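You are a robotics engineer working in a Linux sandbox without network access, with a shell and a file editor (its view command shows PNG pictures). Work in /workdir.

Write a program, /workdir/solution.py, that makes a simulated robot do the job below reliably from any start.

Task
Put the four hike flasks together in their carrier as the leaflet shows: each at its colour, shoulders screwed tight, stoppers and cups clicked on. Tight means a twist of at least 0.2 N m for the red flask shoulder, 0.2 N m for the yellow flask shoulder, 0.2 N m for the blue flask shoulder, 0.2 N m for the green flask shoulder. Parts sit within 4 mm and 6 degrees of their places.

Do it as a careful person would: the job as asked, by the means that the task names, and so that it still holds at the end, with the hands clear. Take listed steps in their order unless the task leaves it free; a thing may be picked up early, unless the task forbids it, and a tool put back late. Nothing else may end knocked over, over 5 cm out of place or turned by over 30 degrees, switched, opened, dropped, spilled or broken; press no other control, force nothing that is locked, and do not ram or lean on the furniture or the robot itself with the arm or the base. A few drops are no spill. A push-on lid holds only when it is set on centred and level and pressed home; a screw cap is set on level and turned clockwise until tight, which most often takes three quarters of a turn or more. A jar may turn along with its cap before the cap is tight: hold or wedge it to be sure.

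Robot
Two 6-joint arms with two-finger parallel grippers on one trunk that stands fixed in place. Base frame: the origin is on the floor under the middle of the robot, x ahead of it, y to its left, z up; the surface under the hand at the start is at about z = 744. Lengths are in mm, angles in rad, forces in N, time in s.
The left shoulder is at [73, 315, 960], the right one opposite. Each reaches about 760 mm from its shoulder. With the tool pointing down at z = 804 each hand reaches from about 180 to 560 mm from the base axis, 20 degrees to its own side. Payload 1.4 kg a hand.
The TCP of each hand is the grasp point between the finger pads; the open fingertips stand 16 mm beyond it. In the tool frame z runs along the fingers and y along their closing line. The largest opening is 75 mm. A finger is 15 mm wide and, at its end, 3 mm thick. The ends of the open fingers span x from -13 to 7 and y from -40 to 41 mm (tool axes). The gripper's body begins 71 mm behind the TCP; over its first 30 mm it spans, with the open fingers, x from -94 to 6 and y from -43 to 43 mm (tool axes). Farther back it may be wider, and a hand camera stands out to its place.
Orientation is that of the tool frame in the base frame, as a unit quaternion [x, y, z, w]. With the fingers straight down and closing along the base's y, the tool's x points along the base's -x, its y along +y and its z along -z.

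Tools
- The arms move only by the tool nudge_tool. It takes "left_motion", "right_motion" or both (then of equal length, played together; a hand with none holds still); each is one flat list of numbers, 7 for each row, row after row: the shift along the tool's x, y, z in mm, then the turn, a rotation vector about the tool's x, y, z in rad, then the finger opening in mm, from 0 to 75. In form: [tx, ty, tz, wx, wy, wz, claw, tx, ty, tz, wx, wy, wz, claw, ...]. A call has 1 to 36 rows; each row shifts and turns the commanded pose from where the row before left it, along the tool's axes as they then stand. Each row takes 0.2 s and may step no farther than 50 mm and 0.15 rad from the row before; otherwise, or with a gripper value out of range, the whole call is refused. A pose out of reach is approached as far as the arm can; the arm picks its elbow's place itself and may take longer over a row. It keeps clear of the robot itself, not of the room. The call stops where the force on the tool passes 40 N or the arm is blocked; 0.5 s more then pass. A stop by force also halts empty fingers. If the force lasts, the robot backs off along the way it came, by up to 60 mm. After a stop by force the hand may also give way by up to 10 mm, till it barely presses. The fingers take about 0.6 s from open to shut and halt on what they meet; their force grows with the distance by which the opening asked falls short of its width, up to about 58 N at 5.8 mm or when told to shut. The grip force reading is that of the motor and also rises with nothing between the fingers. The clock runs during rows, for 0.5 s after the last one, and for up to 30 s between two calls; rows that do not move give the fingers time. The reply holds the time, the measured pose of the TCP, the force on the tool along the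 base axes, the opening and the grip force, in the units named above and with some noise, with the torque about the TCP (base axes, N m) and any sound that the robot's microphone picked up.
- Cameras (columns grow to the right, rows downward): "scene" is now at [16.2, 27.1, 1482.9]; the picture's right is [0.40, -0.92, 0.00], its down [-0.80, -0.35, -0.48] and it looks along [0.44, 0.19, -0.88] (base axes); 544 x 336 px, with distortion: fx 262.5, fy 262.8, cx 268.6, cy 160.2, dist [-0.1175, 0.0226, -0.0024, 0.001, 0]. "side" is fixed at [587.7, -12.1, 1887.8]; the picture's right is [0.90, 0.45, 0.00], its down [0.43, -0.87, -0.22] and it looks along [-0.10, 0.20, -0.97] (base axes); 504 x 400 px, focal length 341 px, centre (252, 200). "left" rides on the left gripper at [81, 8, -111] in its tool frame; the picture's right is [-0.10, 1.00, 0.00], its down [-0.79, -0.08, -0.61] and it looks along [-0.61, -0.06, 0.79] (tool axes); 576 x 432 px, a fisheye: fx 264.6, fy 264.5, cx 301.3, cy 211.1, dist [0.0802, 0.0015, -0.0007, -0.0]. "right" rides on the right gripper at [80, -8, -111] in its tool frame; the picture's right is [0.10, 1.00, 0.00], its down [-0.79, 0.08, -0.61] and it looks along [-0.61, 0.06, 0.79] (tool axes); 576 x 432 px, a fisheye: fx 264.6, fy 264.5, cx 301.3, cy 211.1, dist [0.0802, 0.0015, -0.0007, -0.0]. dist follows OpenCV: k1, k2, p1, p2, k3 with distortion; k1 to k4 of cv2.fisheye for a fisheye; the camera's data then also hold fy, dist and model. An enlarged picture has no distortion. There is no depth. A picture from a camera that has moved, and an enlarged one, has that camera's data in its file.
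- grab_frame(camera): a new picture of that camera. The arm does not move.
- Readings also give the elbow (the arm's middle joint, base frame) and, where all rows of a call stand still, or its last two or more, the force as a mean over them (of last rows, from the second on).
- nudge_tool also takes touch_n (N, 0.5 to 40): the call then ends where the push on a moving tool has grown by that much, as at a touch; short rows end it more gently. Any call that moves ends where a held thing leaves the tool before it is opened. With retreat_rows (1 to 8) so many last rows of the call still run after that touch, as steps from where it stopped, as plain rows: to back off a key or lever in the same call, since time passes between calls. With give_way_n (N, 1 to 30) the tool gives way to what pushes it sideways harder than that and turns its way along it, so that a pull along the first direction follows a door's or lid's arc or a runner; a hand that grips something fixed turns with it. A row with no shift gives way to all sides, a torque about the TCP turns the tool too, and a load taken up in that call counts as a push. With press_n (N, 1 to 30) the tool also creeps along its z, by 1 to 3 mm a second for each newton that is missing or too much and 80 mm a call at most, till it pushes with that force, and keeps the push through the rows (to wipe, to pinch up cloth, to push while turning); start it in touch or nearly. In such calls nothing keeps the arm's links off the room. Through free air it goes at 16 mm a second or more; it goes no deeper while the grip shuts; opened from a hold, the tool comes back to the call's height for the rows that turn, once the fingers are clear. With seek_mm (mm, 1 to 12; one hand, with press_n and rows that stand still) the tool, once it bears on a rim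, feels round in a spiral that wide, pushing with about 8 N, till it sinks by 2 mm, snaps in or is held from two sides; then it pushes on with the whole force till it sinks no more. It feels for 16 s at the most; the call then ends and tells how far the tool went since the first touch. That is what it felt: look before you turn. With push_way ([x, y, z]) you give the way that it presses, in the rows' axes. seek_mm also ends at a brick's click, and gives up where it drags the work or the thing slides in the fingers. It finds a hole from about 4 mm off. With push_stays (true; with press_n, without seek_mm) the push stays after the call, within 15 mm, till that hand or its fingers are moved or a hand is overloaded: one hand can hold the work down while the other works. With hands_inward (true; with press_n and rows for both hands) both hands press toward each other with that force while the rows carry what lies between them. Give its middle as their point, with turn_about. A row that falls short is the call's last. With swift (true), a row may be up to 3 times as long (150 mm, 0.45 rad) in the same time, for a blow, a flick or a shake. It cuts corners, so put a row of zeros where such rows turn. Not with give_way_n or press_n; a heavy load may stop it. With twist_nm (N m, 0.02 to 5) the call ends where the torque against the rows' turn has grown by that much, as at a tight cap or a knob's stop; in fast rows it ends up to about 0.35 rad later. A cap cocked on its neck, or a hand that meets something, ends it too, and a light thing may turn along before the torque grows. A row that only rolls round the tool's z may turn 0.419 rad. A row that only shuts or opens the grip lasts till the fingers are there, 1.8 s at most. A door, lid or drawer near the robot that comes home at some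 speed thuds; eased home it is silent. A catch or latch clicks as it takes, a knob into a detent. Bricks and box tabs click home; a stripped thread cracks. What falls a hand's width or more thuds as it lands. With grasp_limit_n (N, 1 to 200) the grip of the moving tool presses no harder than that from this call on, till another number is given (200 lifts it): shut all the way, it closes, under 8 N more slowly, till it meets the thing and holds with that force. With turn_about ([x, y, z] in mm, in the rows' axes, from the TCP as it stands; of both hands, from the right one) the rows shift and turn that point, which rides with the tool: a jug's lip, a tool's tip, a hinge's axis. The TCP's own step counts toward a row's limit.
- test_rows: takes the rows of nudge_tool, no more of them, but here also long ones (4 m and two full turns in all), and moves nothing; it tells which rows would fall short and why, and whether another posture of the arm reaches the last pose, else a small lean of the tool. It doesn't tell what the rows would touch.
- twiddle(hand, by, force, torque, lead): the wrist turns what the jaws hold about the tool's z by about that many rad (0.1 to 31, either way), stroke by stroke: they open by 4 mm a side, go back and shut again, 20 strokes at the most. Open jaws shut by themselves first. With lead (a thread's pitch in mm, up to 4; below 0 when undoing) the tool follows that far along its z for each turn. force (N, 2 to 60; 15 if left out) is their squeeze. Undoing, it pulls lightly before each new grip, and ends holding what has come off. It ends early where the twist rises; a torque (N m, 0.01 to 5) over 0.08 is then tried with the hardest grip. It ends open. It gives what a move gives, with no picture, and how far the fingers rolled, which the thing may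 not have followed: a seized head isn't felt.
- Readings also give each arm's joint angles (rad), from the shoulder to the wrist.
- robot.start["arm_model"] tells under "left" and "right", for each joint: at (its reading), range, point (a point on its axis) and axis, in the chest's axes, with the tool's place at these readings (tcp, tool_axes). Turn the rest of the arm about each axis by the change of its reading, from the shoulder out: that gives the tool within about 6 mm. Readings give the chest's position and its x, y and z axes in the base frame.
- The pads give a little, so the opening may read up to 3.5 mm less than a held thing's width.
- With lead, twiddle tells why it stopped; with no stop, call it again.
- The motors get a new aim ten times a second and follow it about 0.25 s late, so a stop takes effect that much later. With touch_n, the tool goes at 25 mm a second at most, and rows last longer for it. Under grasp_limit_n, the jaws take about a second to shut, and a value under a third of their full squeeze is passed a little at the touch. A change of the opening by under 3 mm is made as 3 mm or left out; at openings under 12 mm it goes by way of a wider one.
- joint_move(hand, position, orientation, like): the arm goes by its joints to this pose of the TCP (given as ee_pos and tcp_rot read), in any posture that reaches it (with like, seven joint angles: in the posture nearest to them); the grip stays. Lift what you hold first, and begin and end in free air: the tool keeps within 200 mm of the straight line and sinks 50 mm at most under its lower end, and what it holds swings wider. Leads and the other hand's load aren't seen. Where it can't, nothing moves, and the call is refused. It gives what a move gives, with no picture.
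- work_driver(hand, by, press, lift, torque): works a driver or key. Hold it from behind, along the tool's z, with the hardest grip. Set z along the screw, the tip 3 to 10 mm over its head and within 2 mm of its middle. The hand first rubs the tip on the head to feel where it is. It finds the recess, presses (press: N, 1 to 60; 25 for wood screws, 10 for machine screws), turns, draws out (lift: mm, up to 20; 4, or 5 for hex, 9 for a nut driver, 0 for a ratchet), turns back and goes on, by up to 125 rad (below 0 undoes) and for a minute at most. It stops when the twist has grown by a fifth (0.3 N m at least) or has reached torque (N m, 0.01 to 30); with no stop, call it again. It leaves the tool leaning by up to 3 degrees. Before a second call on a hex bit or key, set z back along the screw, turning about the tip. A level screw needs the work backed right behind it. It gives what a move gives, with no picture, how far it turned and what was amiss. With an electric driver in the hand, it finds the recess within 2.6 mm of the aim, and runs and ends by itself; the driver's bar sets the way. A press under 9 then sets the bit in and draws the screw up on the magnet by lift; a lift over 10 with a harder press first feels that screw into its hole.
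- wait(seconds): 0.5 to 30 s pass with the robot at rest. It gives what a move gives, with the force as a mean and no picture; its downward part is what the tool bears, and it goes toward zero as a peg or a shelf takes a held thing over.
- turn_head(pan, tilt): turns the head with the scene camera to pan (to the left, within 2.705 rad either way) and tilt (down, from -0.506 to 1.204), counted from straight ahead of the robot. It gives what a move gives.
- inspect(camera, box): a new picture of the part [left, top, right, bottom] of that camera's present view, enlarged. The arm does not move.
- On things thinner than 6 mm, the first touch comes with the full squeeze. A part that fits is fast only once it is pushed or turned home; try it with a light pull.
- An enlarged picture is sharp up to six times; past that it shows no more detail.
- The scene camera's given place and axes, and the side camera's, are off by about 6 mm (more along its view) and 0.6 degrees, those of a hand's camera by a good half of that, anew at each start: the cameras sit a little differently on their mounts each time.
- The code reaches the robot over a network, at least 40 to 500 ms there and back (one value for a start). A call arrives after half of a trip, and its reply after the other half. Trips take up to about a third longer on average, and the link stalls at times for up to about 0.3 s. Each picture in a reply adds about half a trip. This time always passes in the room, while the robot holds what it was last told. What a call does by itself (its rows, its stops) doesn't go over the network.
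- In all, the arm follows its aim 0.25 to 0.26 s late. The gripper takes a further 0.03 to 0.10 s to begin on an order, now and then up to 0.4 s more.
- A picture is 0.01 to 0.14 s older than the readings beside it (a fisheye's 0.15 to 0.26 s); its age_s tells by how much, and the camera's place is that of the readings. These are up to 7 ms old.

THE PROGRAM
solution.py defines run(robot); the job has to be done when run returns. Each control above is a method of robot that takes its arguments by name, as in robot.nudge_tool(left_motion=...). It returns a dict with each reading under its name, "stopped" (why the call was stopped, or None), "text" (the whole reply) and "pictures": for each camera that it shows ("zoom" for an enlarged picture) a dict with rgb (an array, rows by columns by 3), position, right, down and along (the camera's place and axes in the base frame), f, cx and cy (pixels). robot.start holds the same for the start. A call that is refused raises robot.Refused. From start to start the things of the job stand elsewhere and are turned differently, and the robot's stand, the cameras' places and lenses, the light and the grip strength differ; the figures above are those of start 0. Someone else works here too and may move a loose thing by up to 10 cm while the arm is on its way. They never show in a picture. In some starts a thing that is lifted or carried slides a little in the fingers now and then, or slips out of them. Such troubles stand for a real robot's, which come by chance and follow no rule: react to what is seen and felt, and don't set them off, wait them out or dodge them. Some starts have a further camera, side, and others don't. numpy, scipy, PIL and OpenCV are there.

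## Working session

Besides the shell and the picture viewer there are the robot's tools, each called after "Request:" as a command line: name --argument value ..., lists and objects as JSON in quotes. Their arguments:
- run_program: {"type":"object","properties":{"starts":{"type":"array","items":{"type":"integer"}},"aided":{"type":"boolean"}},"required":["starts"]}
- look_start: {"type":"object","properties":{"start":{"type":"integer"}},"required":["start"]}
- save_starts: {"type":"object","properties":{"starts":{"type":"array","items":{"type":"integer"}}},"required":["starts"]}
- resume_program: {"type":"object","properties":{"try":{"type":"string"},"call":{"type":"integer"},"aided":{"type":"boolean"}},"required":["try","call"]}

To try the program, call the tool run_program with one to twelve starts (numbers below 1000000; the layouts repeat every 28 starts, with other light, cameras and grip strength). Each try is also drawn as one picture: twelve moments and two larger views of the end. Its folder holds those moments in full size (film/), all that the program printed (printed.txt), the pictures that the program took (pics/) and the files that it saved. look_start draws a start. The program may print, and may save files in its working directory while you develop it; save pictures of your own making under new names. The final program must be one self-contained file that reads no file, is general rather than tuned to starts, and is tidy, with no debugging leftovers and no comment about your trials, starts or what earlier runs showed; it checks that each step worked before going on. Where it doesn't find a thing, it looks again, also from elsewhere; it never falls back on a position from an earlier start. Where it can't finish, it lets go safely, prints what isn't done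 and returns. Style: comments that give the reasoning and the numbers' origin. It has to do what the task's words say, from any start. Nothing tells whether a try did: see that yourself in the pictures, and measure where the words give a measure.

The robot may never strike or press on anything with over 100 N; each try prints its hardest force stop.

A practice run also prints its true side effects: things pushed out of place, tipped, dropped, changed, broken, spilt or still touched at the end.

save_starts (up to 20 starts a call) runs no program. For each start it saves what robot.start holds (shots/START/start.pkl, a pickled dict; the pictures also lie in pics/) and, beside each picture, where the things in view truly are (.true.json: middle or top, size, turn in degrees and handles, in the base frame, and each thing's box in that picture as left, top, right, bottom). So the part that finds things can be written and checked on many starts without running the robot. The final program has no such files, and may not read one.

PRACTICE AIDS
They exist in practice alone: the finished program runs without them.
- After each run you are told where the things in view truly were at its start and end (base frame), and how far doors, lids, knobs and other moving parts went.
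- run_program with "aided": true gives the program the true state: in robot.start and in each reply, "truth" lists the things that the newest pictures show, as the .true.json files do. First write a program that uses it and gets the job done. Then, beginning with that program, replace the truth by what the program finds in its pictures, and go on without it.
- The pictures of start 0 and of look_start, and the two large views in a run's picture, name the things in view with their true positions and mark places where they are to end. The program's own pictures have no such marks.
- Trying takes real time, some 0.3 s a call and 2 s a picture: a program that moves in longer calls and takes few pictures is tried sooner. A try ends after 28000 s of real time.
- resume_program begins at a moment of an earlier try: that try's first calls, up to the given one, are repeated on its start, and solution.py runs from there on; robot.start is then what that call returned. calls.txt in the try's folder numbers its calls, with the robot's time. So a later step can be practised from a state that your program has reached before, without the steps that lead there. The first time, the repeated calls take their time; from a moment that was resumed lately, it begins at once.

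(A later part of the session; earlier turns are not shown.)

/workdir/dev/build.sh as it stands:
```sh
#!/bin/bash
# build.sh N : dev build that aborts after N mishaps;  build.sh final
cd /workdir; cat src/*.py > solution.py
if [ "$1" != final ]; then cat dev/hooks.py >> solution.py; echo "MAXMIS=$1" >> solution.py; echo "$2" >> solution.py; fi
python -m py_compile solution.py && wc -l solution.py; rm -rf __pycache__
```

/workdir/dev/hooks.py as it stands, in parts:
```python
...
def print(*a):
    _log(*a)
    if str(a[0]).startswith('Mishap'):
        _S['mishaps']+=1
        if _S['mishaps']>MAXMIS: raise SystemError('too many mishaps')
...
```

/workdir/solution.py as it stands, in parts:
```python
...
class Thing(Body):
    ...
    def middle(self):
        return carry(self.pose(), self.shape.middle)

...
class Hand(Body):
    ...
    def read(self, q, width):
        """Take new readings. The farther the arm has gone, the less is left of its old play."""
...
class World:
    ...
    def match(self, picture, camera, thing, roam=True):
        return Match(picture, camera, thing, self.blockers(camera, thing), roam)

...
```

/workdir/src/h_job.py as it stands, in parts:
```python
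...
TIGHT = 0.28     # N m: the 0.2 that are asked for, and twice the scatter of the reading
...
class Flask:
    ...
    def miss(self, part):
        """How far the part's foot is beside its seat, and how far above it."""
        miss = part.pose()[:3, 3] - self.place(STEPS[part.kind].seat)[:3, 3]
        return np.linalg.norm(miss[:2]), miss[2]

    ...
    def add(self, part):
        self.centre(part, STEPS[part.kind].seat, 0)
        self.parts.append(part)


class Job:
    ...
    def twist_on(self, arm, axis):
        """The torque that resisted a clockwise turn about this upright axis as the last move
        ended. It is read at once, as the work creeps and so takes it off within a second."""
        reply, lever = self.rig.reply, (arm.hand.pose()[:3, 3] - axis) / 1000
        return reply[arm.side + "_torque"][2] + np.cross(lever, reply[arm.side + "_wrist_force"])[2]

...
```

```bash
cd /workdir; cat src/h_job.py
```

```text
# ---------------------------------------------------------------------------- the job

IN_HAND = np.array([1.0, 0.4, 1.0, 0.006, 0.012, 0.006])  # doubt of a part just taken (tool axes)
SLIDE = np.array([4.0, 0.4, 4.0, 0.01, 0.1, 0.01])        # of one that has slid in the fingers
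IN_FLASK = np.array([0.5, 0.5, 0.3, 0.003, 0.003, 0])     # and of one that sits in its flask
TIGHT = 0.28     # N m: the 0.2 that are asked for, and twice the scatter of the reading
THREAD = 13.0    # rad from setting a shoulder on till it begins to get tight, slip included
LIGHT_PUSH, HARD_PUSH = 8, 28  # N on a shoulder while it runs down, and to tighten it
SEATED = 2.5     # mm that a part may be off its seat: the 4 that are allowed, less the doubt


class Flask:
    """A well of the carrier, with the parts that are done in it."""

    def __init__(self, world, colour):
        self.carrier, self.colour, self.parts = world.carrier, colour, []

    def due(self):
        """The kind of part that comes next."""
        return [*STEPS, None][len(self.parts)]

    def place(self, height):
        """An upright pose this far above the well's floor, on the case's axis if that is in."""
        point = carry(self.carrier.pose(), WELLS[self.colour] + height * UP)
        if self.parts:
            point[:2] = carry(self.parts[0].pose(), height * UP)[:2]
        return frame(place=point)

    def miss(self, part):
        """How far the part's foot is beside its seat, and how far above it."""
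        miss = part.pose()[:3, 3] - self.place(STEPS[part.kind].seat)[:3, 3]
        return np.linalg.norm(miss[:2]), miss[2]

    def height_of(self, part):
        return STEPS[part.kind].seat + self.miss(part)[1]

    def holder(self):
        """What the next part rides on. A case has some play in its well, and takes all along."""
        return self.parts[0] if self.parts else self.carrier

    def has_in_mouth(self, part):
        """Whether the part is set in or on, but not yet done."""
        return (bool(part.parent) and part.kind == self.due() and stands(part.pose())
                and self.miss(part)[0] < 10 and self.height_of(part) < STEPS[part.kind].rest + 8)

    def loosen(self):
        self.holder().loosen(1 if self.parts else 0)

    def centre(self, part, height, doubt):
        """The part is in the mouth, which centres it, at a height that is in doubt."""
        place = self.place(max(height, STEPS[part.kind].seat))
        part.put(self.holder(), place, IN_FLASK + (0, 0, doubt, 0, 0, 0))
        self.loosen()

    def add(self, part):
        self.centre(part, STEPS[part.kind].seat, 0)
        self.parts.append(part)


class Job:
    """The steps of the work, each with its check."""

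    def __init__(self, robot):
        self.rig = Rig(robot)
        self.world, self.sight = self.rig.world, Sight(self.rig)
        self.flasks = [Flask(self.world, colour) for colour in COLOURS]
        self.table_edges = None

    def seats(self, part):
        """Where the part would rest in each flask that is ready for one of its kind."""
        return [flask.place(STEPS[part.kind].rest) for flask in self.flasks
                if flask.due() == part.kind and not any(map(flask.has_in_mouth, self.world.parts))]

    def survey(self, _):
        self.sight.find_lost(self.seats, untouched=True)
        if not self.world.carrier.parent:
            raise Mishap("the carrier is not to be seen")
        # Between the things that stand on it, there is surely table.
        self.table_edges = ConvexHull([thing.pose()[:2, 3]
                                       for thing in self.world.known()]).equations

    def free_places(self, part, leans, count):
        """Poses for the part at so many points of the table: with much room around them, away
        from the table's edges, and where both arms work well."""
        shape = part.shape
        spots = np.array(box(range(260, 560, 15), range(-250, 660, 15),
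                             [self.world.table.pose()[2, 3]]))
        inside = -(spots[:, :2] @ self.table_edges[:, :2].T + self.table_edges[:, 2]).max(axis=1)
        room = np.minimum(self.world.room(spots + 10 * UP, part) - shape.radius, inside + 15)
        merit = np.minimum(room, 70) - 0.12 * np.linalg.norm(spots[:, :2] - (370, 30), axis=1)
        chosen, places = [], []
        for spot in spots[room > 15][np.argsort(-merit[room > 15])]:
            if len(chosen) < count and all(np.linalg.norm(spot - other) > 70 for other in chosen):
                poses = [shifted(stance(shape, *lean), spot) for lean in leans]
                poses = [pose for pose in poses
                         if self.world.room(part.spine(pose), part).min() > shape.radius + 12]
                chosen += [spot] * bool(poses)
                places += poses
        return places

    def stops(self, part, may_lie):
        """The places where the part may stand, and those where it may lie, on its way."""
        lying = box(HEADINGS[::6], part.shape.leans[:1]) if may_lie else []
        return self.free_places(part, [(0, 0)], 8), self.free_places(part, lying, 6)

    def holds(self, arm, part):
        """All parts are at least half as wide as their widest place wherever they are held."""
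        return arm.opening == 0 and part.shape.radius < arm.hand.width < 2 * part.shape.radius + 4

    def grip_on(self, arm, part):
        """How the hand holds the part, with the heading taken out."""
        return holding(np.eye(4), inverse(part.pose()) @ arm.hand.pose(), np.eye(4))

    def take(self, move):
        """Grip the part where it is."""
        arm, part, leeway = move.arm, move.part, STEPS[move.part.kind].leeway
        arm.opening = opening_for(part)

        def sighted():
            self.sight.confirm(arm, part)
            tool = holding(part.pose(), move.grip, move.tool)
            return shifted(tool, Room(arm.hand, arm.opening).lift(tool) * UP)

        leeway = leeway if stands(part.pose()) else 2
        self.rig.travel(arm, backed_off(move.tool, part.shape, part.pose()))
        tool = sighted()
        arm.settle(backed_off(tool, part.shape, part.pose()), 3, 3 * leeway + 3)
        arm.line(shifted(tool, 3 * UP))
        arm.settle(tool, 2, leeway)
        tool = sighted()
        if not arm.is_at(tool, 2.5, leeway + 0.5):
            arm.settle(tool, 2, leeway)
        self.close_on(arm, part)

    def close_on(self, arm, part):
        hand = arm.hand
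        own, point = inverse(hand.pose()) @ part.pose(), pinched(hand.pose(), part.pose())
        arm.fingers(0)
        if not self.holds(arm, part):
            self.sight.doubted.add(part)
            raise Mishap(f"the fingers closed to {hand.width} mm on the {part}")
        # The pads centre the part between them, and turn it parallel to them.
        turn = np.cross(own[:3, 2], unit(own[:3, 2] * (1, 0, 1)))
        own = twist(np.r_[0, -carry(own, point)[1], 0, turn], carry(own, point)) @ own
        part.attach(hand, hand.pose() @ own, IN_HAND, point)

    def measure_held(self, arm, part):
        """Look how the part sits in the fingers now, as it may have slid. Gives the grip."""
        picture, matches = self.sight.look(arm)
        if not self.holds(arm, part):
            raise Mishap(f"the {part} has left the fingers")
        unslid = self.world.covariance.copy()
        part.doubt(SLIDE if matches[part].good else 2.5 * SLIDE)
        slid = self.world.match(picture, arm.hand.camera, part)
        if slid.good and slid.score > matches[part].score + 0.12:
            slid.accept()
        else:
            self.world.covariance = unslid
        return inverse(part.pose()) @ arm.hand.pose()

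    def line_up(self, arm, part, place, like):
        """Bring the held part exactly to the place, which is a function as each look refines it."""
        for _ in range(4):
            grip = self.measure_held(arm, part)
            miss = part.pose()[:3, 3] - place()[:3, 3]
            if np.linalg.norm(miss[:2]) < 1.3 and abs(miss[2]) < 5:
                break
            tool = holding(place(), grip, like)
            if not arm.is_at(tool, 8, 8):
                arm.line(shifted(tool, 4 * UP))
            arm.settle(tool, 1.2, 4.5)
        return grip

    def carry_to(self, arm, part, flask, place, final):
        """Carry the held part to above the place. Gives the tool's pose for leaving it there."""
        step = STEPS[part.kind]
        cost, tool = Planner([arm], part, flask).leaving(arm, self.grip_on(arm, part), place, final)
        if cost == np.inf:
            raise Mishap(f"the {part} sits awkwardly in the fingers")
        self.rig.travel(arm, shifted(tool, (ARRIVE + final * (step.mouth - step.seat)) * UP))
        part.doubt(IN_HAND * (1, 0, 1, 0, 1, 0))
        return tool

    def let_go(self, arm, part):
        """Open the fingers and draw them back, evenly on both sides of the part."""
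        arm.fingers(opening_for(part))
        tool, pose = arm.hand.pose(), part.pose()
        aside = (carry(pose, pinched(tool, pose)) - tool[:3, 3]) @ tool[:3, 1]
        try:
            arm.line(backed_off(shifted(tool, aside * tool[:3, 1]), part.shape, pose))
        except Mishap:
            arm.back_out()

    def set_down(self, arm, part, flask, place):
        tool = self.carry_to(arm, part, flask, place, False)
        grip = self.line_up(arm, part, lambda: shifted(place, HOVER * UP), tool)
        arm.shake(arm.joints_for(holding(shifted(place, -5 * UP), grip, tool)) + arm.sag, 6)
        arm.relax()
        aside = (part.middle() - carry(place, part.shape.middle)) * (1, 1, 0)
        part.put(self.world.table, shifted(place, aside), FIXED)
        part.loosen(3)
        self.let_go(arm, part)
        self.sight.confirm(arm, part)

    def insert(self, arm, part, flask):
        """Lower the held part into or onto the flask, till it rests there."""
        step = STEPS[part.kind]
        tool = self.carry_to(arm, part, flask, flask.place(step.seat), True)
        flask.loosen()
        self.sight.confirm_carrier(arm)

        def tool_at(height):
            return holding(flask.place(height), grip, tool)

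        def sinks(offset):
            entered = step.mouth - 14
            arm.shake(arm.joints_for(shifted(tool_at(entered), offset)) + arm.sag, 10)
            if flask.height_of(part) > step.mouth - 6:  # a stretched arm has more friction
                arm.push(4, strength=1.9)
            if flask.height_of(part) < step.mouth - 6:
                if entered - step.rest > 20:
                    arm.line(tool_at(step.rest + 10), 0.2)
                arm.shake(arm.joints_for(tool_at(step.rest - 3)) + arm.sag, 8)
                arm.push(4, strength=1.5)
            return flask.height_of(part) < step.rest + 3 or "snap" in self.rig.heard

        # The camera is least sure along its view, so further tries go nearer and farther first.
        ahead, aside = np.cross(tool[:3, 1], UP), tool[:3, 1]
        for offset in (0 * ahead, 3 * ahead, -3 * ahead, 2.5 * aside, -2.5 * aside):
            grip = self.line_up(arm, part,
                                lambda: shifted(flask.place(step.mouth + HOVER), offset), tool)
            rests = False
            try:
                rests = sinks(offset)
            finally:
                if not rests:  # whatever comes next, the only way out is straight up
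                    arm.relax()
                    arm.line(tool_at(step.mouth + HOVER))
            if rests:
                return
        raise Mishap(f"the {part} does not go into the {flask.colour} flask")

    def click_on(self, arm, part):
        """Press ever harder till the part snaps home. Push fits take up to about 25 N."""
        for force in (12, 19, 25, 30, 34):
            if "snap" in self.rig.heard:
                return
            arm.push(force)
        if "snap" not in self.rig.heard:
            raise Mishap(f"the {part} did not click")

    def twist_on(self, arm, axis):
        """The torque that resisted a clockwise turn about this upright axis as the last move
        ended. It is read at once, as the work creeps and so takes it off within a second."""
        reply, lever = self.rig.reply, (arm.hand.pose()[:3, 3] - axis) / 1000
        return reply[arm.side + "_torque"][2] + np.cross(lever, reply[arm.side + "_wrist_force"])[2]

    def screw(self, arm, part, flask):
        """Turn the shoulder clockwise, stroke by stroke, till it is tight.

        For the last stroke, a hard push wedges the case on the floor of its well. That holds
        about 0.02 N m for each newton, and then slips, so the thread cannot be overdone. The
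        arm's own friction is in the torque reading, too: the light strokes tell how much."""
        step = STEPS["shoulder"]
        grip = grip_at(step.grip, np.arctan2(-arm.hand.pose()[2, 0], -arm.hand.pose()[2, 2]))
        room = Room(arm.hand, OPEN, flask.parts)
        _, first, last = best_stroke(room.costs(part.shape, flask.place(step.seat), grip, HOVER))

        def tool_at(heading):
            return flask.place(flask.height_of(part)) @ frame(about(2, heading)) @ grip

        def swing(end, force):
            start = bearing(arm.hand.pose()[:3, 1] @ about(2, end + np.pi / 2)) + end
            arm.follow([arm.joints_for(tool_at(at)) for at in np.linspace(start, end, 13)[1:]],
                       force=force)
            return start - end

        def take_again(heading):
            arm.relax()
            flask.centre(part, flask.height_of(part), 1.5)
            arm.fingers(OPEN)
            arm.anchor()
            swing(heading, 0)
            self.sight.look(arm)
            arm.settle(tool_at(heading), 2, step.leeway)
            self.close_on(arm, part)

        turned, light = swing(last, LIGHT_PUSH), []
        while turned < 1.6 * THREAD:
            take_again(first)
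            turned += swing(last, LIGHT_PUSH)
            light.append(self.twist_on(arm, part.middle()))
            print('stroke', round(turned, 1), round(light[-1], 2), 0, 8, np.round(flask.miss(part), 1))
            if turned > THREAD:
                take_again(min(first, last + 0.7))
                swing(last, HARD_PUSH)
                print('stroke', round(turned, 1), round(self.twist_on(arm, part.middle()), 2), 0, 28, np.round(flask.miss(part), 1))
                if self.twist_on(arm, part.middle()) - np.median(light) > TIGHT:
                    return
        raise Mishap(f"the {part} does not get tight")

    def carry_out(self, move, flask):
        """Make the move. If the part can be fastened with this grip, fasten it and check it."""
        arm, part = move.arm, move.part
        in_mouth = move.final and flask.has_in_mouth(part)
        finishes = fastens(part, move.grip)
        self.take(move)
        if not in_mouth:
            self.rig.heard = ""
            arm.line(shifted(arm.hand.pose(), ARRIVE * UP))
            if not move.final:
                return self.set_down(arm, part, flask, move.place)
            self.insert(arm, part, flask)
        try:
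            if part.kind == "shoulder" and finishes:
                self.screw(arm, part, flask)
            elif part.kind in ("stopper", "cup"):
                self.click_on(arm, part)
        finally:
            arm.relax()
            flask.centre(part, flask.height_of(part), 2)
            self.let_go(arm, part)
        match = self.sight.look(arm)[1][part]
        print('end', np.round(flask.miss(part), 1), round(match.score, 2))
        if match.gone:
            part.parent = None
        if match.gone or (finishes and flask.miss(part)[1] > SEATED):
            raise Mishap(f"the {part} does not sit right")
        if finishes:
            flask.add(part)

    def put_away(self, arm, part):
        """Set the held part down where that is easiest, upright if it can be done."""
        flask, grip = self.flasks[0], self.grip_on(arm, part)
        planner = Planner([arm], part, flask)
        self.set_down(arm, part, flask, min(
            itertools.chain(*self.stops(part, True)),
            key=lambda place: planner.leaving(arm, grip, place, False)[0] - 20 * stands(place)))

    def recover(self):
        """Get both hands empty and clear after a mishap."""
        for arm in self.rig.arms:
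            arm.hand.snags.append(arm.hand.pose())
            for part in self.world.parts:
                if part.parent is arm.hand and not self.holds(arm, part):
                    part.parent = None
                    self.rig.call("wait", seconds=5)  # till it has stopped rolling
                elif part.parent is arm.hand:
                    self.put_away(arm, part)
            if not arm.parked:
                arm.back_out()

    def attempt(self, action, tries):
        """Do something, and after a mishap clear the hands and do it anew. True once it is done."""
        for earlier in range(tries):
            try:
                if earlier:
                    self.recover()
                action(earlier)
                return True
            except Mishap as mishap:
                print(f"Mishap: {mishap}.")
        return False

    def easiest(self, pairs):
        """The easiest move for these pairs of part and flask, and the flask that it is for."""
        best = Move(np.inf), None
        for detours, good_enough in ((False, 9), (True, 12)):
            for part, flask in pairs:
                move = Planner(self.rig.arms, part, flask).next_move(
                    *self.stops(part, not stands(part.pose())) if detours else ())
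                best = min(best, (move, flask), key=lambda choice: choice[0].cost)
                if detours and best[0].cost < good_enough:
                    break
            if best[0].cost < good_enough:
                break
        return best

    def choose(self, pairs):
        """What is begun comes first, then what has fallen, as that may be in the way."""
        begun = [(part, flask) for part, flask in pairs if flask.has_in_mouth(part)]
        # Like parts go to the far wells first, so that the arm need not reach over neighbours.
        farthest = max((flask for _, flask in pairs),
                       key=lambda flask: np.linalg.norm(flask.place(0)[:3, 3] - ARM_BASE["left"]))
        pairs = [(part, flask) for part, flask in pairs
                 if part.parent and (part.colour in COLOURS or flask is farthest)]
        fallen = [(part, flask) for part, flask in pairs if not stands(part.pose())]
        for group in (begun, fallen, [pair for pair in pairs if pair not in fallen]):
            move, flask = self.easiest(group)
            if move.cost < np.inf:
                return move, flask
        raise Mishap("none of the parts that are due can be found and reached")

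    def fit_one(self, kind, earlier):
        """Give one more of the flasks that are ready for it its part of this kind."""
        done = [part for flask in self.flasks for part in flask.parts]
        pairs = [(part, flask) for part in self.world.parts for flask in self.flasks
                 if part.kind == kind == flask.due() and part not in done
                 and part.colour in (flask.colour, "grey")]
        if earlier:
            self.sight.find_lost(self.seats)
        for _ in range(6):
            move, flask = self.choose(pairs)
            self.carry_out(move, flask)
            if move.part in flask.parts:
                return
        raise Mishap(f"setting down does not make any {kind} easier to take")

    def stand_clear(self, _):
        """Park the arms, and see that no flask has lost its top."""
        picture = self.sight.overview(HEAD_PANS[0])
        for flask in self.flasks:
            if flask.parts and self.world.match(picture, self.world.head, flask.parts[-1]).gone:
                flask.parts.pop()

    def do(self):
        if self.attempt(self.survey, 3):
            for kind, _ in box(STEPS, self.flasks):
                if not self.attempt(functools.partial(self.fit_one, kind), 7):
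                    self.attempt(lambda _: self.recover(), 2)
                    break
        self.attempt(self.stand_clear, 3)


def run(robot):
    job = Job(robot)
    job.do()
    for flask in job.flasks:
        missing = list(STEPS)[len(flask.parts):]
        print(f"The {flask.colour} flask", "still lacks: " + ", ".join(missing) + "."
              if missing else "is done.")
```

```bash
cd /workdir; cat dev/hooks.py; cat dev/mis.sh; ls runs/041_start65; grep -n -i -B12 -A25 "does not get to" runs/041_start65/log.txt | cut -c1-220 | head -90
```

```text
# ===== dev hooks
import pickle,time,builtins,os
np.set_printoptions(precision=1,suppress=True,linewidth=200)
_F=open('log.txt','w'); _S=dict(job=None,truth=None,n=0,pic=0,mishaps=0,t0=time.time(),last={}); _SNAP=[]
def _log(*a):
    r=_S['job'].rig.reply if _S['job'] else {'t':0}
    builtins.print('%d/%.0f'%(_S['n'],r['t']),*a,file=_F,flush=True)
def print(*a):
    _log(*a)
    if str(a[0]).startswith('Mishap'):
        _S['mishaps']+=1
        if _S['mishaps']>MAXMIS: raise SystemError('too many mishaps')
def _true(th):
    c=[t for t in _S['truth'] or [] if t['name'].endswith(th.kind) and (th.colour not in COLOURS or t['name'].startswith(th.colour))]
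    if not c: return None
    t=min(c,key=lambda t:np.linalg.norm(t['centre']-th.middle()))
    return t if th.kind!='stopper' or np.linalg.norm(t['centre']-th.middle())<25 else None
def _err(th):
    t=_true(th)
    return '%s est%s %s tilt %.1f'%(th,th.middle().round(),'err%s'%(th.middle()-t['centre']) if t else '',np.degrees(np.arccos(min(1,th.pose()[2,2]))))+('/%s'%t['tilt'] if t else '')
def _wrap(cls,name,before=None,after=None):
    f=getattr(cls,name)
    def g(*a,**k):
        if before: before(*a,**k)
        r=f(*a,**k)
        if after: after(r,*a,**k)
        return r
    setattr(cls,name,g)
def _call(r,rig,control,**k):
    _S['n']+=1
    if time.time()-_S['t0']>MAXREAL: raise SystemError('too long')
    if r.get('truth'):
        _S['truth']=r['truth']; busy=_S.get('part')
        for i,t in enumerate(r['truth']):
            key=(i,t['name']); o=_S['last'].get(key)
            if o is not None and np.linalg.norm(np.subtract(o,t['centre']))>4 and not (busy and t['name'].endswith(busy.kind) and (busy.colour=='grey' or t['name'].startswith(busy.colour)) and isinstance(busy.parent,Hand)): _log('  TRUE MOVE',key,o,'->',t['centre'],t['tilt'])
            _S['last'][key]=t['centre']
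    x=[l for l in r['text'].split('\n') if l and not l.startswith(tuple(a+b for a in('left_','right_') for b in('ee_pos','tcp_rot','wrist_force','torque','width','grip_force','joint','elbow'))+('chest','head','t:','left joints','right joints','left_mean','right_mean'))]
    if x and control not in('grab_frame','inspect','wait') and not all('mean' in l or 'so far' in l for l in x): _log('  TEXT',control,x,*([r[a+'_wrist_force'] for a in('left','right')] if r.get('stopped') else []))
_wrap(Rig,'call',after=_call)
_wrap(Job,'__init__',after=lambda r,j,*a:_S.update(job=j))
def _review(M,sight,pic,cam):
    im=pic.rgb[...,::-1].copy(); w=sight.world
    for th,m in M.items():
        o=m.outline
        if m.visible and len(o.pixels):
            for u,v in o.pixels: im[int(round(v)),int(round(u))]=(255,255,255) if m.good else (0,255,255)
            cv2.putText(im,'%.0f'%(100*m.score),tuple(o.pixels.mean(0).astype(int)),0,.35,(255,255,0),1)
    cv2.putText(im,str(_S['n']),(4,14),0,.5,(255,255,255),1); cv2.imwrite('v%04d.jpg'%_S['n'],im,[1,90])
    _SNAP.append(dict(n=_S['n'],cam=cam.pose(),data={k:v for k,v in pic.data.items() if k!='rgb'},table=w.table.pose()[2,3],things=[(t.pose(),type(t.parent).__name__) for t in [w.carrier,w.leaflet]+w.parts],hands={s:(h.q,h.error(),h.shift(),h.width) for s,h in w.hands.items()},truth=_S['truth'],side=cam.parent and cam.parent.side))
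    _log('  look %d/%d'%(sum(m.good for m in M.values()),sum(m.visible for m in M.values())),*['%s:%.2f%s'%(t,m.score,'GONE'*int(m.gone)) for t,m in M.items() if m.gone or isinstance(t.parent,Hand)],*[_err(t) for t in M if t is _S.get('part')])
_wrap(Sight,'review',after=_review)
def _move(j,m,f): _S['part']=m.part; _S['flask']=f; _log('MOVE',m.part,'->',f.colour if m.final else m.place[:3,3],m.arm.side,'tilt %.1f cost %.1f'%(np.arccos(-m.tool[2,2]),m.cost),'real %.0f'%(time.time()-_S['t0']))
def _rel(part,f):
    t=_true(part); c=_true(f.carrier)
    if not t or not c: return ''
    w=np.array(c['centre'])-20*UP+about(2,np.radians(c['yaw']))@WELLS[f.colour]
    if f.parts: w[:2]=_true(f.parts[0])['centre'][:2]
    return 'TRUE rel well %s tilt %s'%(np.array(t['centre'])-part.shape.middle-w,t['tilt'])
_wrap(Job,'carry_out',before=_move,after=lambda r,j,m,f:_log('DONE',m.part,_rel(m.part,f) if m.final else _err(m.part)))
_wrap(Job,'close_on',after=lambda r,j,a,p:_log('  closed',a.hand.width,'pad in part',carry(inverse(p.pose())@a.hand.pose(),PAD),_err(p)))
_wrap(Job,'line_up',after=lambda r,j,a,p,*k:_log('  lined',p.kind,_rel(p,_S['flask'])))
_wrap(Job,'insert',after=lambda r,j,a,p,f:_log('  inserted',np.round(f.miss(p),1),_rel(p,f)))
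_wrap(Arm,'settle',before=lambda *a:_S.update(n0=_S['n']),after=lambda r,a,p,*k:_log('  settle x%d'%(_S['n']-_S['n0']),a.hand.pose()[:3,3]-p[:3,3],(a.sag*1e3).round()))
_wrap(Arm,'push',after=lambda r,a,f,*k,**kk:k or _log('  push',f,np.round(_S['flask'].miss(_S['part']),1),_rel(_S['part'],_S['flask'])))
def _tw(r,j,a,*k):
    j.sight.picture(a.side); T={t['name']:t for t in _S['truth']}; c=_S['flask'].colour
    if c+' flask shoulder' in T:
        x,y,z=T[c+' flask shoulder'],T[c+' flask case'],T['flask carrier']; _log('   rel',(x['yaw']-y['yaw'])%360,'case',y['yaw'],y['tilt'],'carrier',z['centre'],z['yaw'],z['tilt'],j.rig.reply[a.side+'_wrist_force'],j.rig.reply[a.side+'_torque'])
def _acc(m):
    if isinstance(m.thing.parent,Hand) and m.thing.kind!='gripper' and m.spread[3:,3:].trace()>.008: _log('  SLID',m.thing,np.round(m.moved[:3],1),np.degrees(m.moved[3:]),round(m.score,2))
_wrap(Match,'accept',before=_acc)
_EV=[]
_wrap(World,'fit_views',after=lambda e,w,p,v:_EV.append((round(e,2),round(np.degrees(np.arccos(np.clip(p.pose()[2,2],-1,1)))),p.pose()[:3,2])))
def _judge(r,w,p,g,v,l):
    A=sorted(_EV,key=lambda a:-a[0]); A=[a for k,a in enumerate(A) if all(a[2]@b[2]<.95 for b in A[:k])][:3]; _EV.clear()
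    if 1: _log('  FREE',len(g),len(v),_err(p) if p.parent else '%s not found'%p,*['%s/%s'%a[:2] for a in A] if p.parent else '')
    if g and g[-1][1] is RESTING:
        pickle.dump(dict(snap=_SNAP[-1],part=w.parts.index(p),guesses=g,views=[(x.picture.data,x.picture.cast,x.eye,[P for _,P in x.hands]) for x in v]),open('close%04d.pkl'%_S['n'],'wb'))
_wrap(World,'judge',after=_judge)
def only(*cs): _wrap(Job,'__init__',after=lambda r,j,*a:setattr(j,'flasks',[f for f in j.flasks if f.colour in cs]))
def _bodies(j):
    w=j.world; return [w.table,w.head,w.carrier,w.leaflet]+w.parts+[b for h in w.hands.values() for b in(h,h.camera,h.gripper)]
def _save(j,*a):
    B=_bodies(j); ix=lambda b:B.index(b) if b else None
    pickle.dump(dict(n=_S['n'],x=j.world.state,P=j.world.covariance,B=[(ix(b.parent),b.local,b.pivot) for b in B],F=[[ix(p) for p in f.parts] for f in j.flasks],A=[(a.aim,a.opening,a.parked,a.sag) for a in j.rig.arms],C=[ix(c) for c in j.sight.calibrated],E=j.table_edges),open('state%04d.pkl'%_S['n'],'wb'))
def _load(j):
    d=pickle.load(open(RESUME,'rb')); B=_bodies(j); j.world.state,j.world.covariance=d['x'],d['P']; _S['n']=d['n']
    for b,(p,l,v) in zip(B,d['B']): b.parent,b.local,b.pivot=(None if p is None else B[p]),l,v
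    for f,p in zip(j.flasks,d['F']): f.parts=[B[i] for i in p]
    for a,v in zip(j.rig.arms,d['A']): a.aim,a.opening,a.parked,a.sag=v
    j.sight.calibrated={B[i] for i in d['C']}; j.table_edges=d['E']
_wrap(Job,'choose',before=_save)
RESUME=None; _survey=Job.survey
Job.survey=lambda j,e:_load(j) if RESUME else _survey(j,e)
def upto(kind):
    def b(j,k,e):
        if list(STEPS).index(k)>list(STEPS).index(kind): raise SystemError('enough')
    _wrap(Job,'fit_one',before=b)
def drops(**chance):
    "dev only: open the fingers in mid-travel"
    seen=set(); rnd=[]
    def arm_it(j,arm,part,flask,place,final):
        if not rnd: rnd.append(np.random.default_rng(int(abs(sum(j.rig.robot.start['left_ee_pos'])+7*sum(j.rig.robot.start['right_ee_pos']))*10)+SEED))
        if part not in seen:
            seen.add(part)
            if rnd[0].random()<chance.get(part.kind,0): _S['drop']=(arm.side+'_motion',rnd[0].uniform(.15,.6))
    _wrap(Job,'carry_to',before=arm_it)
    f=Rig.call
    def call(rig,control,**k):
        d=_S.get('drop')
        if d and d[0] in k:
            _S['drop']=None; R=np.reshape(k[d[0]],(-1,7)); n=int(len(R)*d[1]); R=R[:n+2]; R[n:,6]=75; k[d[0]]=R.ravel().tolist()
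            r=f(rig,control,**k); _log('  FORCED DROP',_S['part'],_S['part'].middle()); return dict(r,stopped='dropped it')
        return f(rig,control,**k)
    Rig.call=call
SEED=0; MAXREAL=2200
_run=run
def run(robot):
    try: _run(robot)
    except SystemError as e: builtins.print(e)
    finally:
        pickle.dump(_SNAP,open('snap.pkl','wb')); j=_S['job']
        builtins.print([len(f.parts) for f in j.flasks],'mishaps',_S['mishaps'],'real %.0f'%(time.time()-_S['t0']),'cpu %.0f'%time.process_time(),'MB',__import__('resource').getrusage(0).ru_maxrss//1024,os.environ.get('OMP_NUM_THREADS'),os.environ.get('OPENBLAS_NUM_THREADS'),cv2.getNumThreads())
#!/bin/bash
for d in /workdir/runs/$1_start*; do echo "== ${d##*start} $(tail -n1 $d/printed.txt)"; grep -E "Mishap|SLID${2}" $d/log.txt | sed 's/Mishap: //; s/; the commanded.*//' | cut -c1-150 | awk '{k=$0; sub(/^[^ ]* /,"",k); if(k==p){c++}else{if(c)print "   x" c; c=0; print}; p=k} END{if(c)print "   x" c}'; done
calls.txt
film
film.png
log.txt
pics
printed.txt
snap.pkl
solution.py
state0049.pkl
state0080.pkl
state0108.pkl
state0137.pkl
state0167.pkl
state0199.pkl
state0232.pkl
state0268.pkl
state0305.pkl
state0336.pkl
state0367.pkl
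state0466.pkl
state0538.pkl
state0647.pkl
state0736.pkl
state0840.pkl
state0884.pkl
state0911.pkl
state0941.pkl
state0968.pkl
state0998.pkl
state1025.pkl
state1055.pkl
v0014.jpg
v0017.jpg
v0020.jpg
v0023.jpg
v0026.jpg
v0029.jpg
v0034.jpg
v0037.jpg
v0040.jpg
v0043.jpg
v0046.jpg
v0049.jpg
v0052.jpg
v0058.jpg
v0063.jpg
v0064.jpg
v0069.jpg
v0071.jpg
v0073.jpg
v0080.jpg
v0083.jpg
v0087.jpg
v0093.jpg
v0094.jpg
v0099.jpg
v0101.jpg
v0108.jpg
v0111.jpg
v0116.jpg
v0121.jpg
v0122.jpg
v0126.jpg
v0130.jpg
v0137.jpg
v0140.jpg
v0145.jpg
v0150.jpg
v0155.jpg
v0157.jpg
v0162.jpg
v0167.jpg
v0170.jpg
v0175.jpg
v0180.jpg
v0181.jpg
v0184.jpg
v0187.jpg
v0189.jpg
v0199.jpg
v0202.jpg
v0208.jpg
v0213.jpg
v0216.jpg
v0219.jpg
v0224.jpg
v0232.jpg
v0235.jpg
v0244.jpg
v0252.jpg
v0253.jpg
v0257.jpg
v0260.jpg
v0268.jpg
v0271.jpg
v0278.jpg
v0284.jpg
v0287.jpg
v0290.jpg
v0295.jpg
v0297.jpg
v0305.jpg
v0310.jpg
v0317.jpg
v0322.jpg
v0329.jpg
v0331.jpg
v0336.jpg
v0342.jpg
v0347.jpg
v0352.jpg
v0353.jpg
v0357.jpg
v0359.jpg
v0367.jpg
v0370.jpg
v0375.jpg
v0380.jpg
v0381.jpg
v0387.jpg
v0396.jpg
v0405.jpg
v0413.jpg
v0422.jpg
v0430.jpg
v0439.jpg
v0447.jpg
v0456.jpg
v0466.jpg
v0469.jpg
v0473.jpg
v0479.jpg
v0480.jpg
v0485.jpg
v0494.jpg
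v0503.jpg
v0513.jpg
v0538.jpg
v0542.jpg
v0550.jpg
v0557.jpg
v0568.jpg
v0576.jpg
v0584.jpg
v0595.jpg
v0604.jpg
v0612.jpg
v0623.jpg
v0631.jpg
v0639.jpg
v0647.jpg
v0650.jpg
v0654.jpg
v0659.jpg
v0660.jpg
v0664.jpg
v0673.jpg
v0682.jpg
v0692.jpg
v0703.jpg
v0712.jpg
v0720.jpg
v0728.jpg
v0736.jpg
v0739.jpg
v0743.jpg
v0749.jpg
v0750.jpg
v0754.jpg
v0763.jpg
v0773.jpg
v0782.jpg
v0794.jpg
v0807.jpg
v0815.jpg
v0824.jpg
v0832.jpg
v0840.jpg
v0843.jpg
v0848.jpg
v0854.jpg
v0855.jpg
v0858.jpg
v0860.jpg
v0865.jpg
v0867.jpg
v0872.jpg
v0876.jpg
v0884.jpg
v0887.jpg
v0892.jpg
v0897.jpg
v0898.jpg
v0902.jpg
v0911.jpg
v0914.jpg
v0918.jpg
v0923.jpg
v0924.jpg
v0928.jpg
v0930.jpg
v0932.jpg
v0941.jpg
v0944.jpg
v0948.jpg
v0954.jpg
v0955.jpg
v0960.jpg
v0968.jpg
v0971.jpg
v0975.jpg
v0980.jpg
v0981.jpg
v0984.jpg
v0986.jpg
v0988.jpg
v0998.jpg
v1001.jpg
v1005.jpg
v1010.jpg
v1011.jpg
v1015.jpg
v1025.jpg
v1028.jpg
v1033.jpg
v1038.jpg
v1039.jpg
v1043.jpg
v1045.jpg
v1055.jpg
v1058.jpg
v1064.jpg
v1069.jpg
v1070.jpg
v1073.jpg
v1077.jpg
v1079.jpg
v1089.jpg
v1101.jpg
254-485/1355   lined shoulder TRUE rel well [ -2.   0. 160.] tilt 1
255-488/1372   push 4 [2.6 5. ] TRUE rel well [ -1.   0. 120.] tilt 1
256-488/1372   inserted [2.6 5. ] TRUE rel well [ -1.   0. 120.] tilt 1
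257-494/1387   look 10/10 blue shoulder est[572. 235. 887.] err[ 3.  -2.4 -0.9] tilt 0.1/0
258-496/1395   settle x2 [ 0.2 -0.6 -0.3] [-1.  1. -2.  2. -3. -1.]
259-497/1397   closed 58.3 pad in part [-0.2 -0.2 14.2] blue shoulder est[572. 234. 887.] err[ 2.1 -2.6 -0.7] tilt 0.2/0
260-498/1403 stroke 2.9 0.18 0 8 [0.9 3.7]
261-503/1414   look 10/10 blue shoulder est[572. 234. 886.] err[ 1.7 -2.9 -0.6] tilt 0.0/0
262-506/1427   settle x3 [ 0.4 -0.3 -0.6] [-0. -9. -7.  2. -2. -1.]
263-507/1429   closed 58.5 pad in part [ 0.1  0.1 13.9] blue shoulder est[572. 235. 887.] err[ 1.8 -2.2 -0.4] tilt 0.0/0
264-508/1435 stroke 4.8 0.15 0 8 [1.4 3. ]
265-513/1446   look 10/10 blue shoulder est[572. 234. 885.] err[ 2.  -2.5 -0.7] tilt 0.1/0
266:523/1477 Mishap: the left arm does not get to [568. 231. 887.].
267-525/1481   TEXT nudge_tool ['left hand out of reach, approached as far as the arm can: row 6 (row 6: joint 4 at its end (1 is at the shoulder); short by 7.0 mm and 0.0 rad)']
268-538/1493   look 20/21 blue shoulder est[572. 234. 883.] err[ 1.8 -3.3 -2.9] tilt 0.0/0
269-538/1493 MOVE blue shoulder -> blue left tilt 0.5 cost 6.3 real 1321
270-542/1511   look 12/12 blue shoulder est[573. 234. 884.] err[ 2.8 -3.3 -2.4] tilt 0.0/0
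271-543/1516   settle x1 [-1.2 -0.1 -2.1] [  1.   2. -11.   5.   2.   0.]
272-549/1537   settle x5 [-0.4  1.  -1.7] [ -2. -11.  -5.   2.   1.  -1.]
273-550/1537   look 10/10 blue shoulder est[573. 234. 884.] err[ 2.6 -2.7 -2.3] tilt 0.1/0
274-551/1540   closed 58.7 pad in part [ 0.1 -0.2 12.1] blue shoulder est[572. 234. 884.] err[ 4.  -2.4 -2.1] tilt 0.2/1
275-557/1553   look 9/9 blue shoulder est[571. 233. 884.] err[ 1.  -3.7 -1.8] tilt 0.0/0
276-561/1569   settle x4 [ 0.5 -0.4  0.4] [ 1. -0. -9.  2. -2.  0.]
277-562/1571   closed 58.7 pad in part [ 0.4  0.2 14.9] blue shoulder est[571. 234. 884.] err[ 1.2 -1.9 -1.8] tilt 0.2/1
278-563/1576 stroke 1.7 0.16 0 8 [3.7 2. ]
279-565/1579   TRUE MOVE (15, 'blue flask shoulder') [568.0, 234.0, 886.0] -> [570.0, 238.0, 885.0] 0
280-568/1586   look 9/9 blue shoulder est[571. 234. 884.] err[ 1.3 -3.9 -1.3] tilt 0.0/0
281-569/1591   settle x1 [ 0.7  0.7 -0.9] [-2. -6. -1. -2. -5.  1.]
282-570/1593   closed 58.5 pad in part [ 0.9  0.5 13.6] blue shoulder est[571. 234. 884.] err[ 1.2 -3.6 -1.3] tilt 0.1/0
283-571/1598 stroke 3.3 0.16 0 8 [2.6 1.5]
284-576/1608   look 9/9 blue shoulder est[571. 234. 883.] err[ 1.5 -4.3 -0.9] tilt 0.1/0
285-577/1613   settle x1 [-1.1 -0.5  0.6] [  1.   2. -13.   5.  -1.  -1.]
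286-578/1615   closed 58.5 pad in part [-1.  -0.6 15.1] blue shoulder est[572. 235. 883.] err[ 1.5 -2.3 -0.7] tilt 0.1/0
287-579/1620 stroke 4.9 0.15 0 8 [2.3 0.9]
288-584/1631   look 9/9 blue shoulder est[572. 234. 882.] err[ 1.5 -3.9 -1.6] tilt 0.0/0
289-588/1647   settle x4 [ 0.3 -0.6 -1.8] [ -1. -14.  -6.   1.  -3.   0.]
290-589/1649   closed 58.5 pad in part [-0.1 -0.1 12.7] blue shoulder est[572. 234. 882.] err[ 0.6 -3.4 -1.6] tilt 0.2/1
291-590/1654 stroke 6.4 0.14 0 8 [2.9 0.2]
```

```bash
cd /workdir; sed -n 505,528p runs/041_start65/calls.txt | cut -c1-260; grep -n "MOVE blue shoulder" runs/041_start65/log.txt; python - <<'E'
import pickle,numpy as np
S=pickle.load(open('runs/041_start65/snap.pkl','rb'))
np.set_printoptions(precision=3,suppress=True)
for s in S:
    if 485<=s['n']<=580: print(s['n'],s['hands']['left'][0],s['hands']['left'][1])
E
```

```text
505 1423.0 s nudge_tool
506 1426.7 s nudge_tool
507 1429.1 s nudge_tool
508 1434.9 s nudge_tool
509 1436.6 s nudge_tool
510 1438.6 s nudge_tool
511 1439.7 s joint_move
512 1446.1 s nudge_tool
513 1446.5 s grab_frame
514 1451.0 s nudge_tool
515 1454.6 s nudge_tool
516 1458.3 s nudge_tool
517 1462.0 s nudge_tool
518 1465.7 s nudge_tool
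519 1469.4 s nudge_tool
520 1470.6 s joint_move
521 1472.3 s nudge_tool
522 1474.0 s nudge_tool
523 1476.9 s nudge_tool
524 1478.6 s nudge_tool
525 1480.7 s nudge_tool
526 1481.9 s joint_move
527 1489.9 s nudge_tool
528 1491.4 s nudge_tool
243:466/1303 MOVE blue shoulder -> blue left tilt 0.5 cost 5.8 real 1148
269:538/1493 MOVE blue shoulder -> blue left tilt 0.5 cost 6.3 real 1321
485 [-0.128  0.686  1.143  0.851 -0.03   0.025] [-0.003  0.008  0.004 -0.062  0.014 -0.061]
494 [-0.207  0.907  0.85   1.156 -0.458 -0.963] [-0.002  0.01   0.005 -0.07   0.016 -0.059]
503 [-0.211  0.918  0.854  1.163 -0.463 -0.966] [-0.003  0.01   0.005 -0.069  0.016 -0.056]
513 [-0.21   0.903  0.865  1.148 -0.46  -0.964] [-0.001  0.009  0.006 -0.068  0.016 -0.059]
538 [1.902 0.157 1.454 1.001 0.006 0.005] [-0.002  0.007  0.006 -0.066  0.011 -0.062]
542 [-0.047  0.792  0.884  1.167  0.351  0.828] [-0.004  0.008  0.008 -0.066  0.005 -0.067]
550 [-0.063  0.845  1.022  0.975  0.347  0.814] [-0.007  0.008  0.006 -0.063  0.005 -0.067]
557 [-0.183  0.792  1.074  0.923 -0.319 -0.586] [-0.     0.006  0.006 -0.063  0.012 -0.06 ]
568 [-0.183  0.806  1.067  0.929 -0.323 -0.59 ] [-0.001  0.006  0.007 -0.064  0.011 -0.063]
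576 [-0.187  0.799  1.075  0.922 -0.329 -0.594] [-0.001  0.006  0.007 -0.064  0.012 -0.06 ]
```

View /workdir/runs/041_start65/film.png

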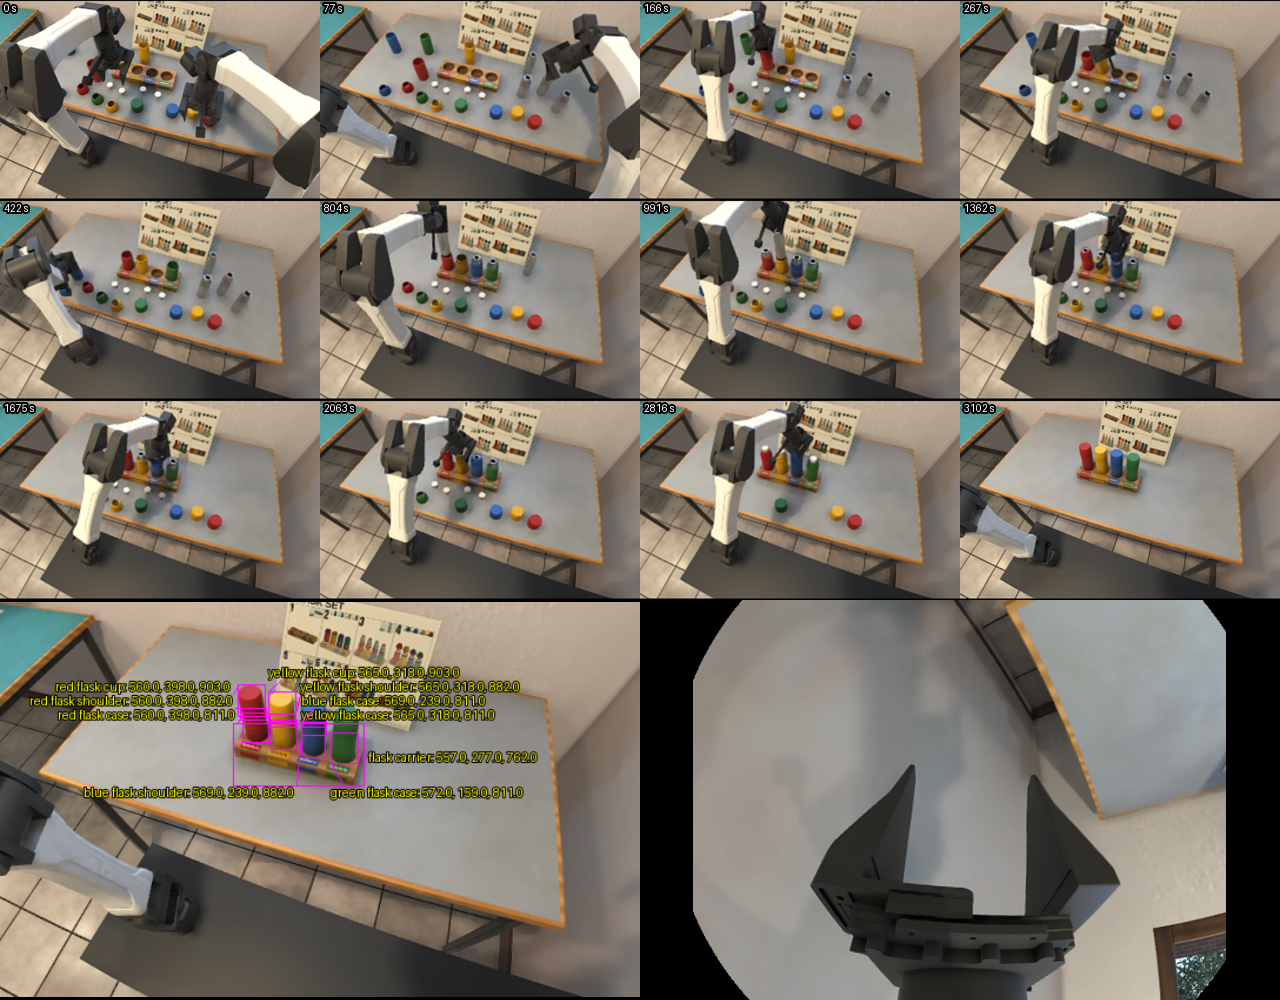

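View /workdir/runs/041_start65/v0513.jpg

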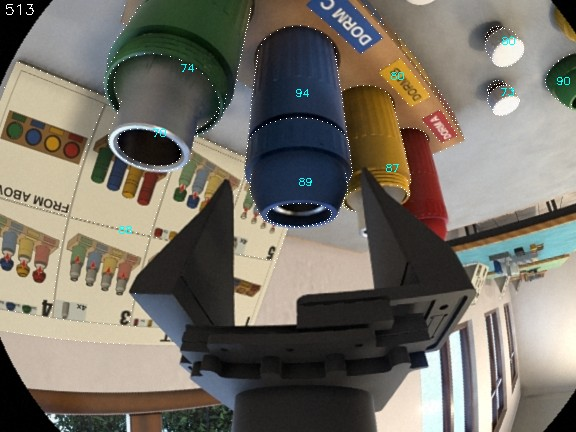

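```bash
cd /workdir; rm -rf /tmp/src_041; cp -r src /tmp/src_041; cat dev/ed.py; python - <<'E'
import re
p='/workdir/src/h_job.py'
s=open(p).read()
s=s.replace("""            print('stroke', round(turned, 1), round(light[-1], 2), 0, 8, np.round(flask.miss(part), 1))
""","")
s=s.replace("""                print('stroke', round(turned, 1), round(self.twist_on(arm, part.middle()), 2), 0, 28, np.round(flask.miss(part), 1))
                if self.twist_on(arm, part.middle()) - np.median(light) > TIGHT:
                    return
""","""                torque = self.twist_on(arm, part.middle()) - np.median(light)
                if torque > TIGHT:
                    print(f"The {part} is tightened with {torque:.2f} N m.")
                    return
""")
s=s.replace("""        print('end', np.round(flask.miss(part), 1), round(match.score, 2))
""","")
open(p,'w').write(s)
E
dev/build.sh final; awk 'length>100{print FILENAME":"FNR": "length}' src/*.py; python -m pyflakes solution.py; python -m pycodestyle --max-line-length=100 solution.py | head; python - <<'E'
import ast,re,collections
s=open('/workdir/solution.py').read()
t=ast.parse(s)
names=set()
for n in ast.walk(t):
    if isinstance(n,(ast.FunctionDef,ast.ClassDef)): names.add(n.name)
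for n in t.body:
    if isinstance(n,ast.Assign):
        for x in ast.walk(n.targets[0]):
            if isinstance(x,ast.Name): names.add(x.id)
    if isinstance(n,(ast.Import,ast.ImportFrom)):
        for a in n.names: names.add(a.asname or a.name)
loads=collections.Counter()
stores=set()
for n in ast.walk(t):
    if isinstance(n,ast.Name) and isinstance(n.ctx,ast.Load): loads[n.id]+=1
    if isinstance(n,ast.Attribute):
        if isinstance(n.ctx,ast.Load): loads[n.attr]+=1
        else: stores.add(n.attr)
print('unused',[n for n in names|stores if not loads[n] and not n.startswith('__')])
# unused locals / args
for f in ast.walk(t):
    if isinstance(f,ast.FunctionDef):
        L={n.id for n in ast.walk(f) if isinstance(n,ast.Name) and isinstance(n.ctx,ast.Load)}
        S={n.id for n in ast.walk(f) if isinstance(n,ast.Name) and isinstance(n.ctx,ast.Store)}|{a.arg for a in f.args.args}
        u=S-L-{'self','_'}
        if u: print(f.name,u)
E
grep -n "print(" solution.py; grep -n -i -E "start [0-9]|trial|run [0-9]|earlier run|tried" solution.py
```

```text
import glob
def sub(a,b,n=1):
    hit=[f for f in sorted(glob.glob('/workdir/src/*.py')) if a in open(f).read()]
    assert len(hit)==1,(len(hit),a[:80]); s=open(hit[0]).read(); assert n==0 or s.count(a)==n,(s.count(a),a[:80]); open(hit[0],'w').write(s.replace(a,b))
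def between(a,z,b):
    """replace from the start of a up to (not including) z"""
    hit=[f for f in sorted(glob.glob('/workdir/src/*.py')) if a in open(f).read()]
    assert len(hit)==1,(len(hit),a[:80]); s=open(hit[0]).read(); assert s.count(a)==1,a; i=s.index(a); j=s.index(z,i+len(a)) if z else len(s); open(hit[0],'w').write(s[:i]+b+s[j:])
2054 solution.py
src/c_vision.py:203: 101
src/e_arm.py:7: 101
src/g_sight.py:104: 101
src/g_sight.py:172: 101
unused []
contour {'eye'}
patches {'colour', 'eye'}
columns {'pivot'}
1922:                    print(f"The {part} is tightened with {torque:.2f} N m.")
1985:                print(f"Mishap: {mishap}.")
2053:        print(f"The {flask.colour} flask", "still lacks: " + ", ".join(missing) + "."
772:            def trial(pose):
776:            match = trial(max(free[:8], key=lambda pose: trial(pose).rank)) if free else None
953:    """A step did not work out. It can be tried again after a new look."""
1155:HOPELESS = 30.0  # the cost from which a move is not tried
python3.13: No module named pyflakes
python3.13: No module named pycodestyle
```

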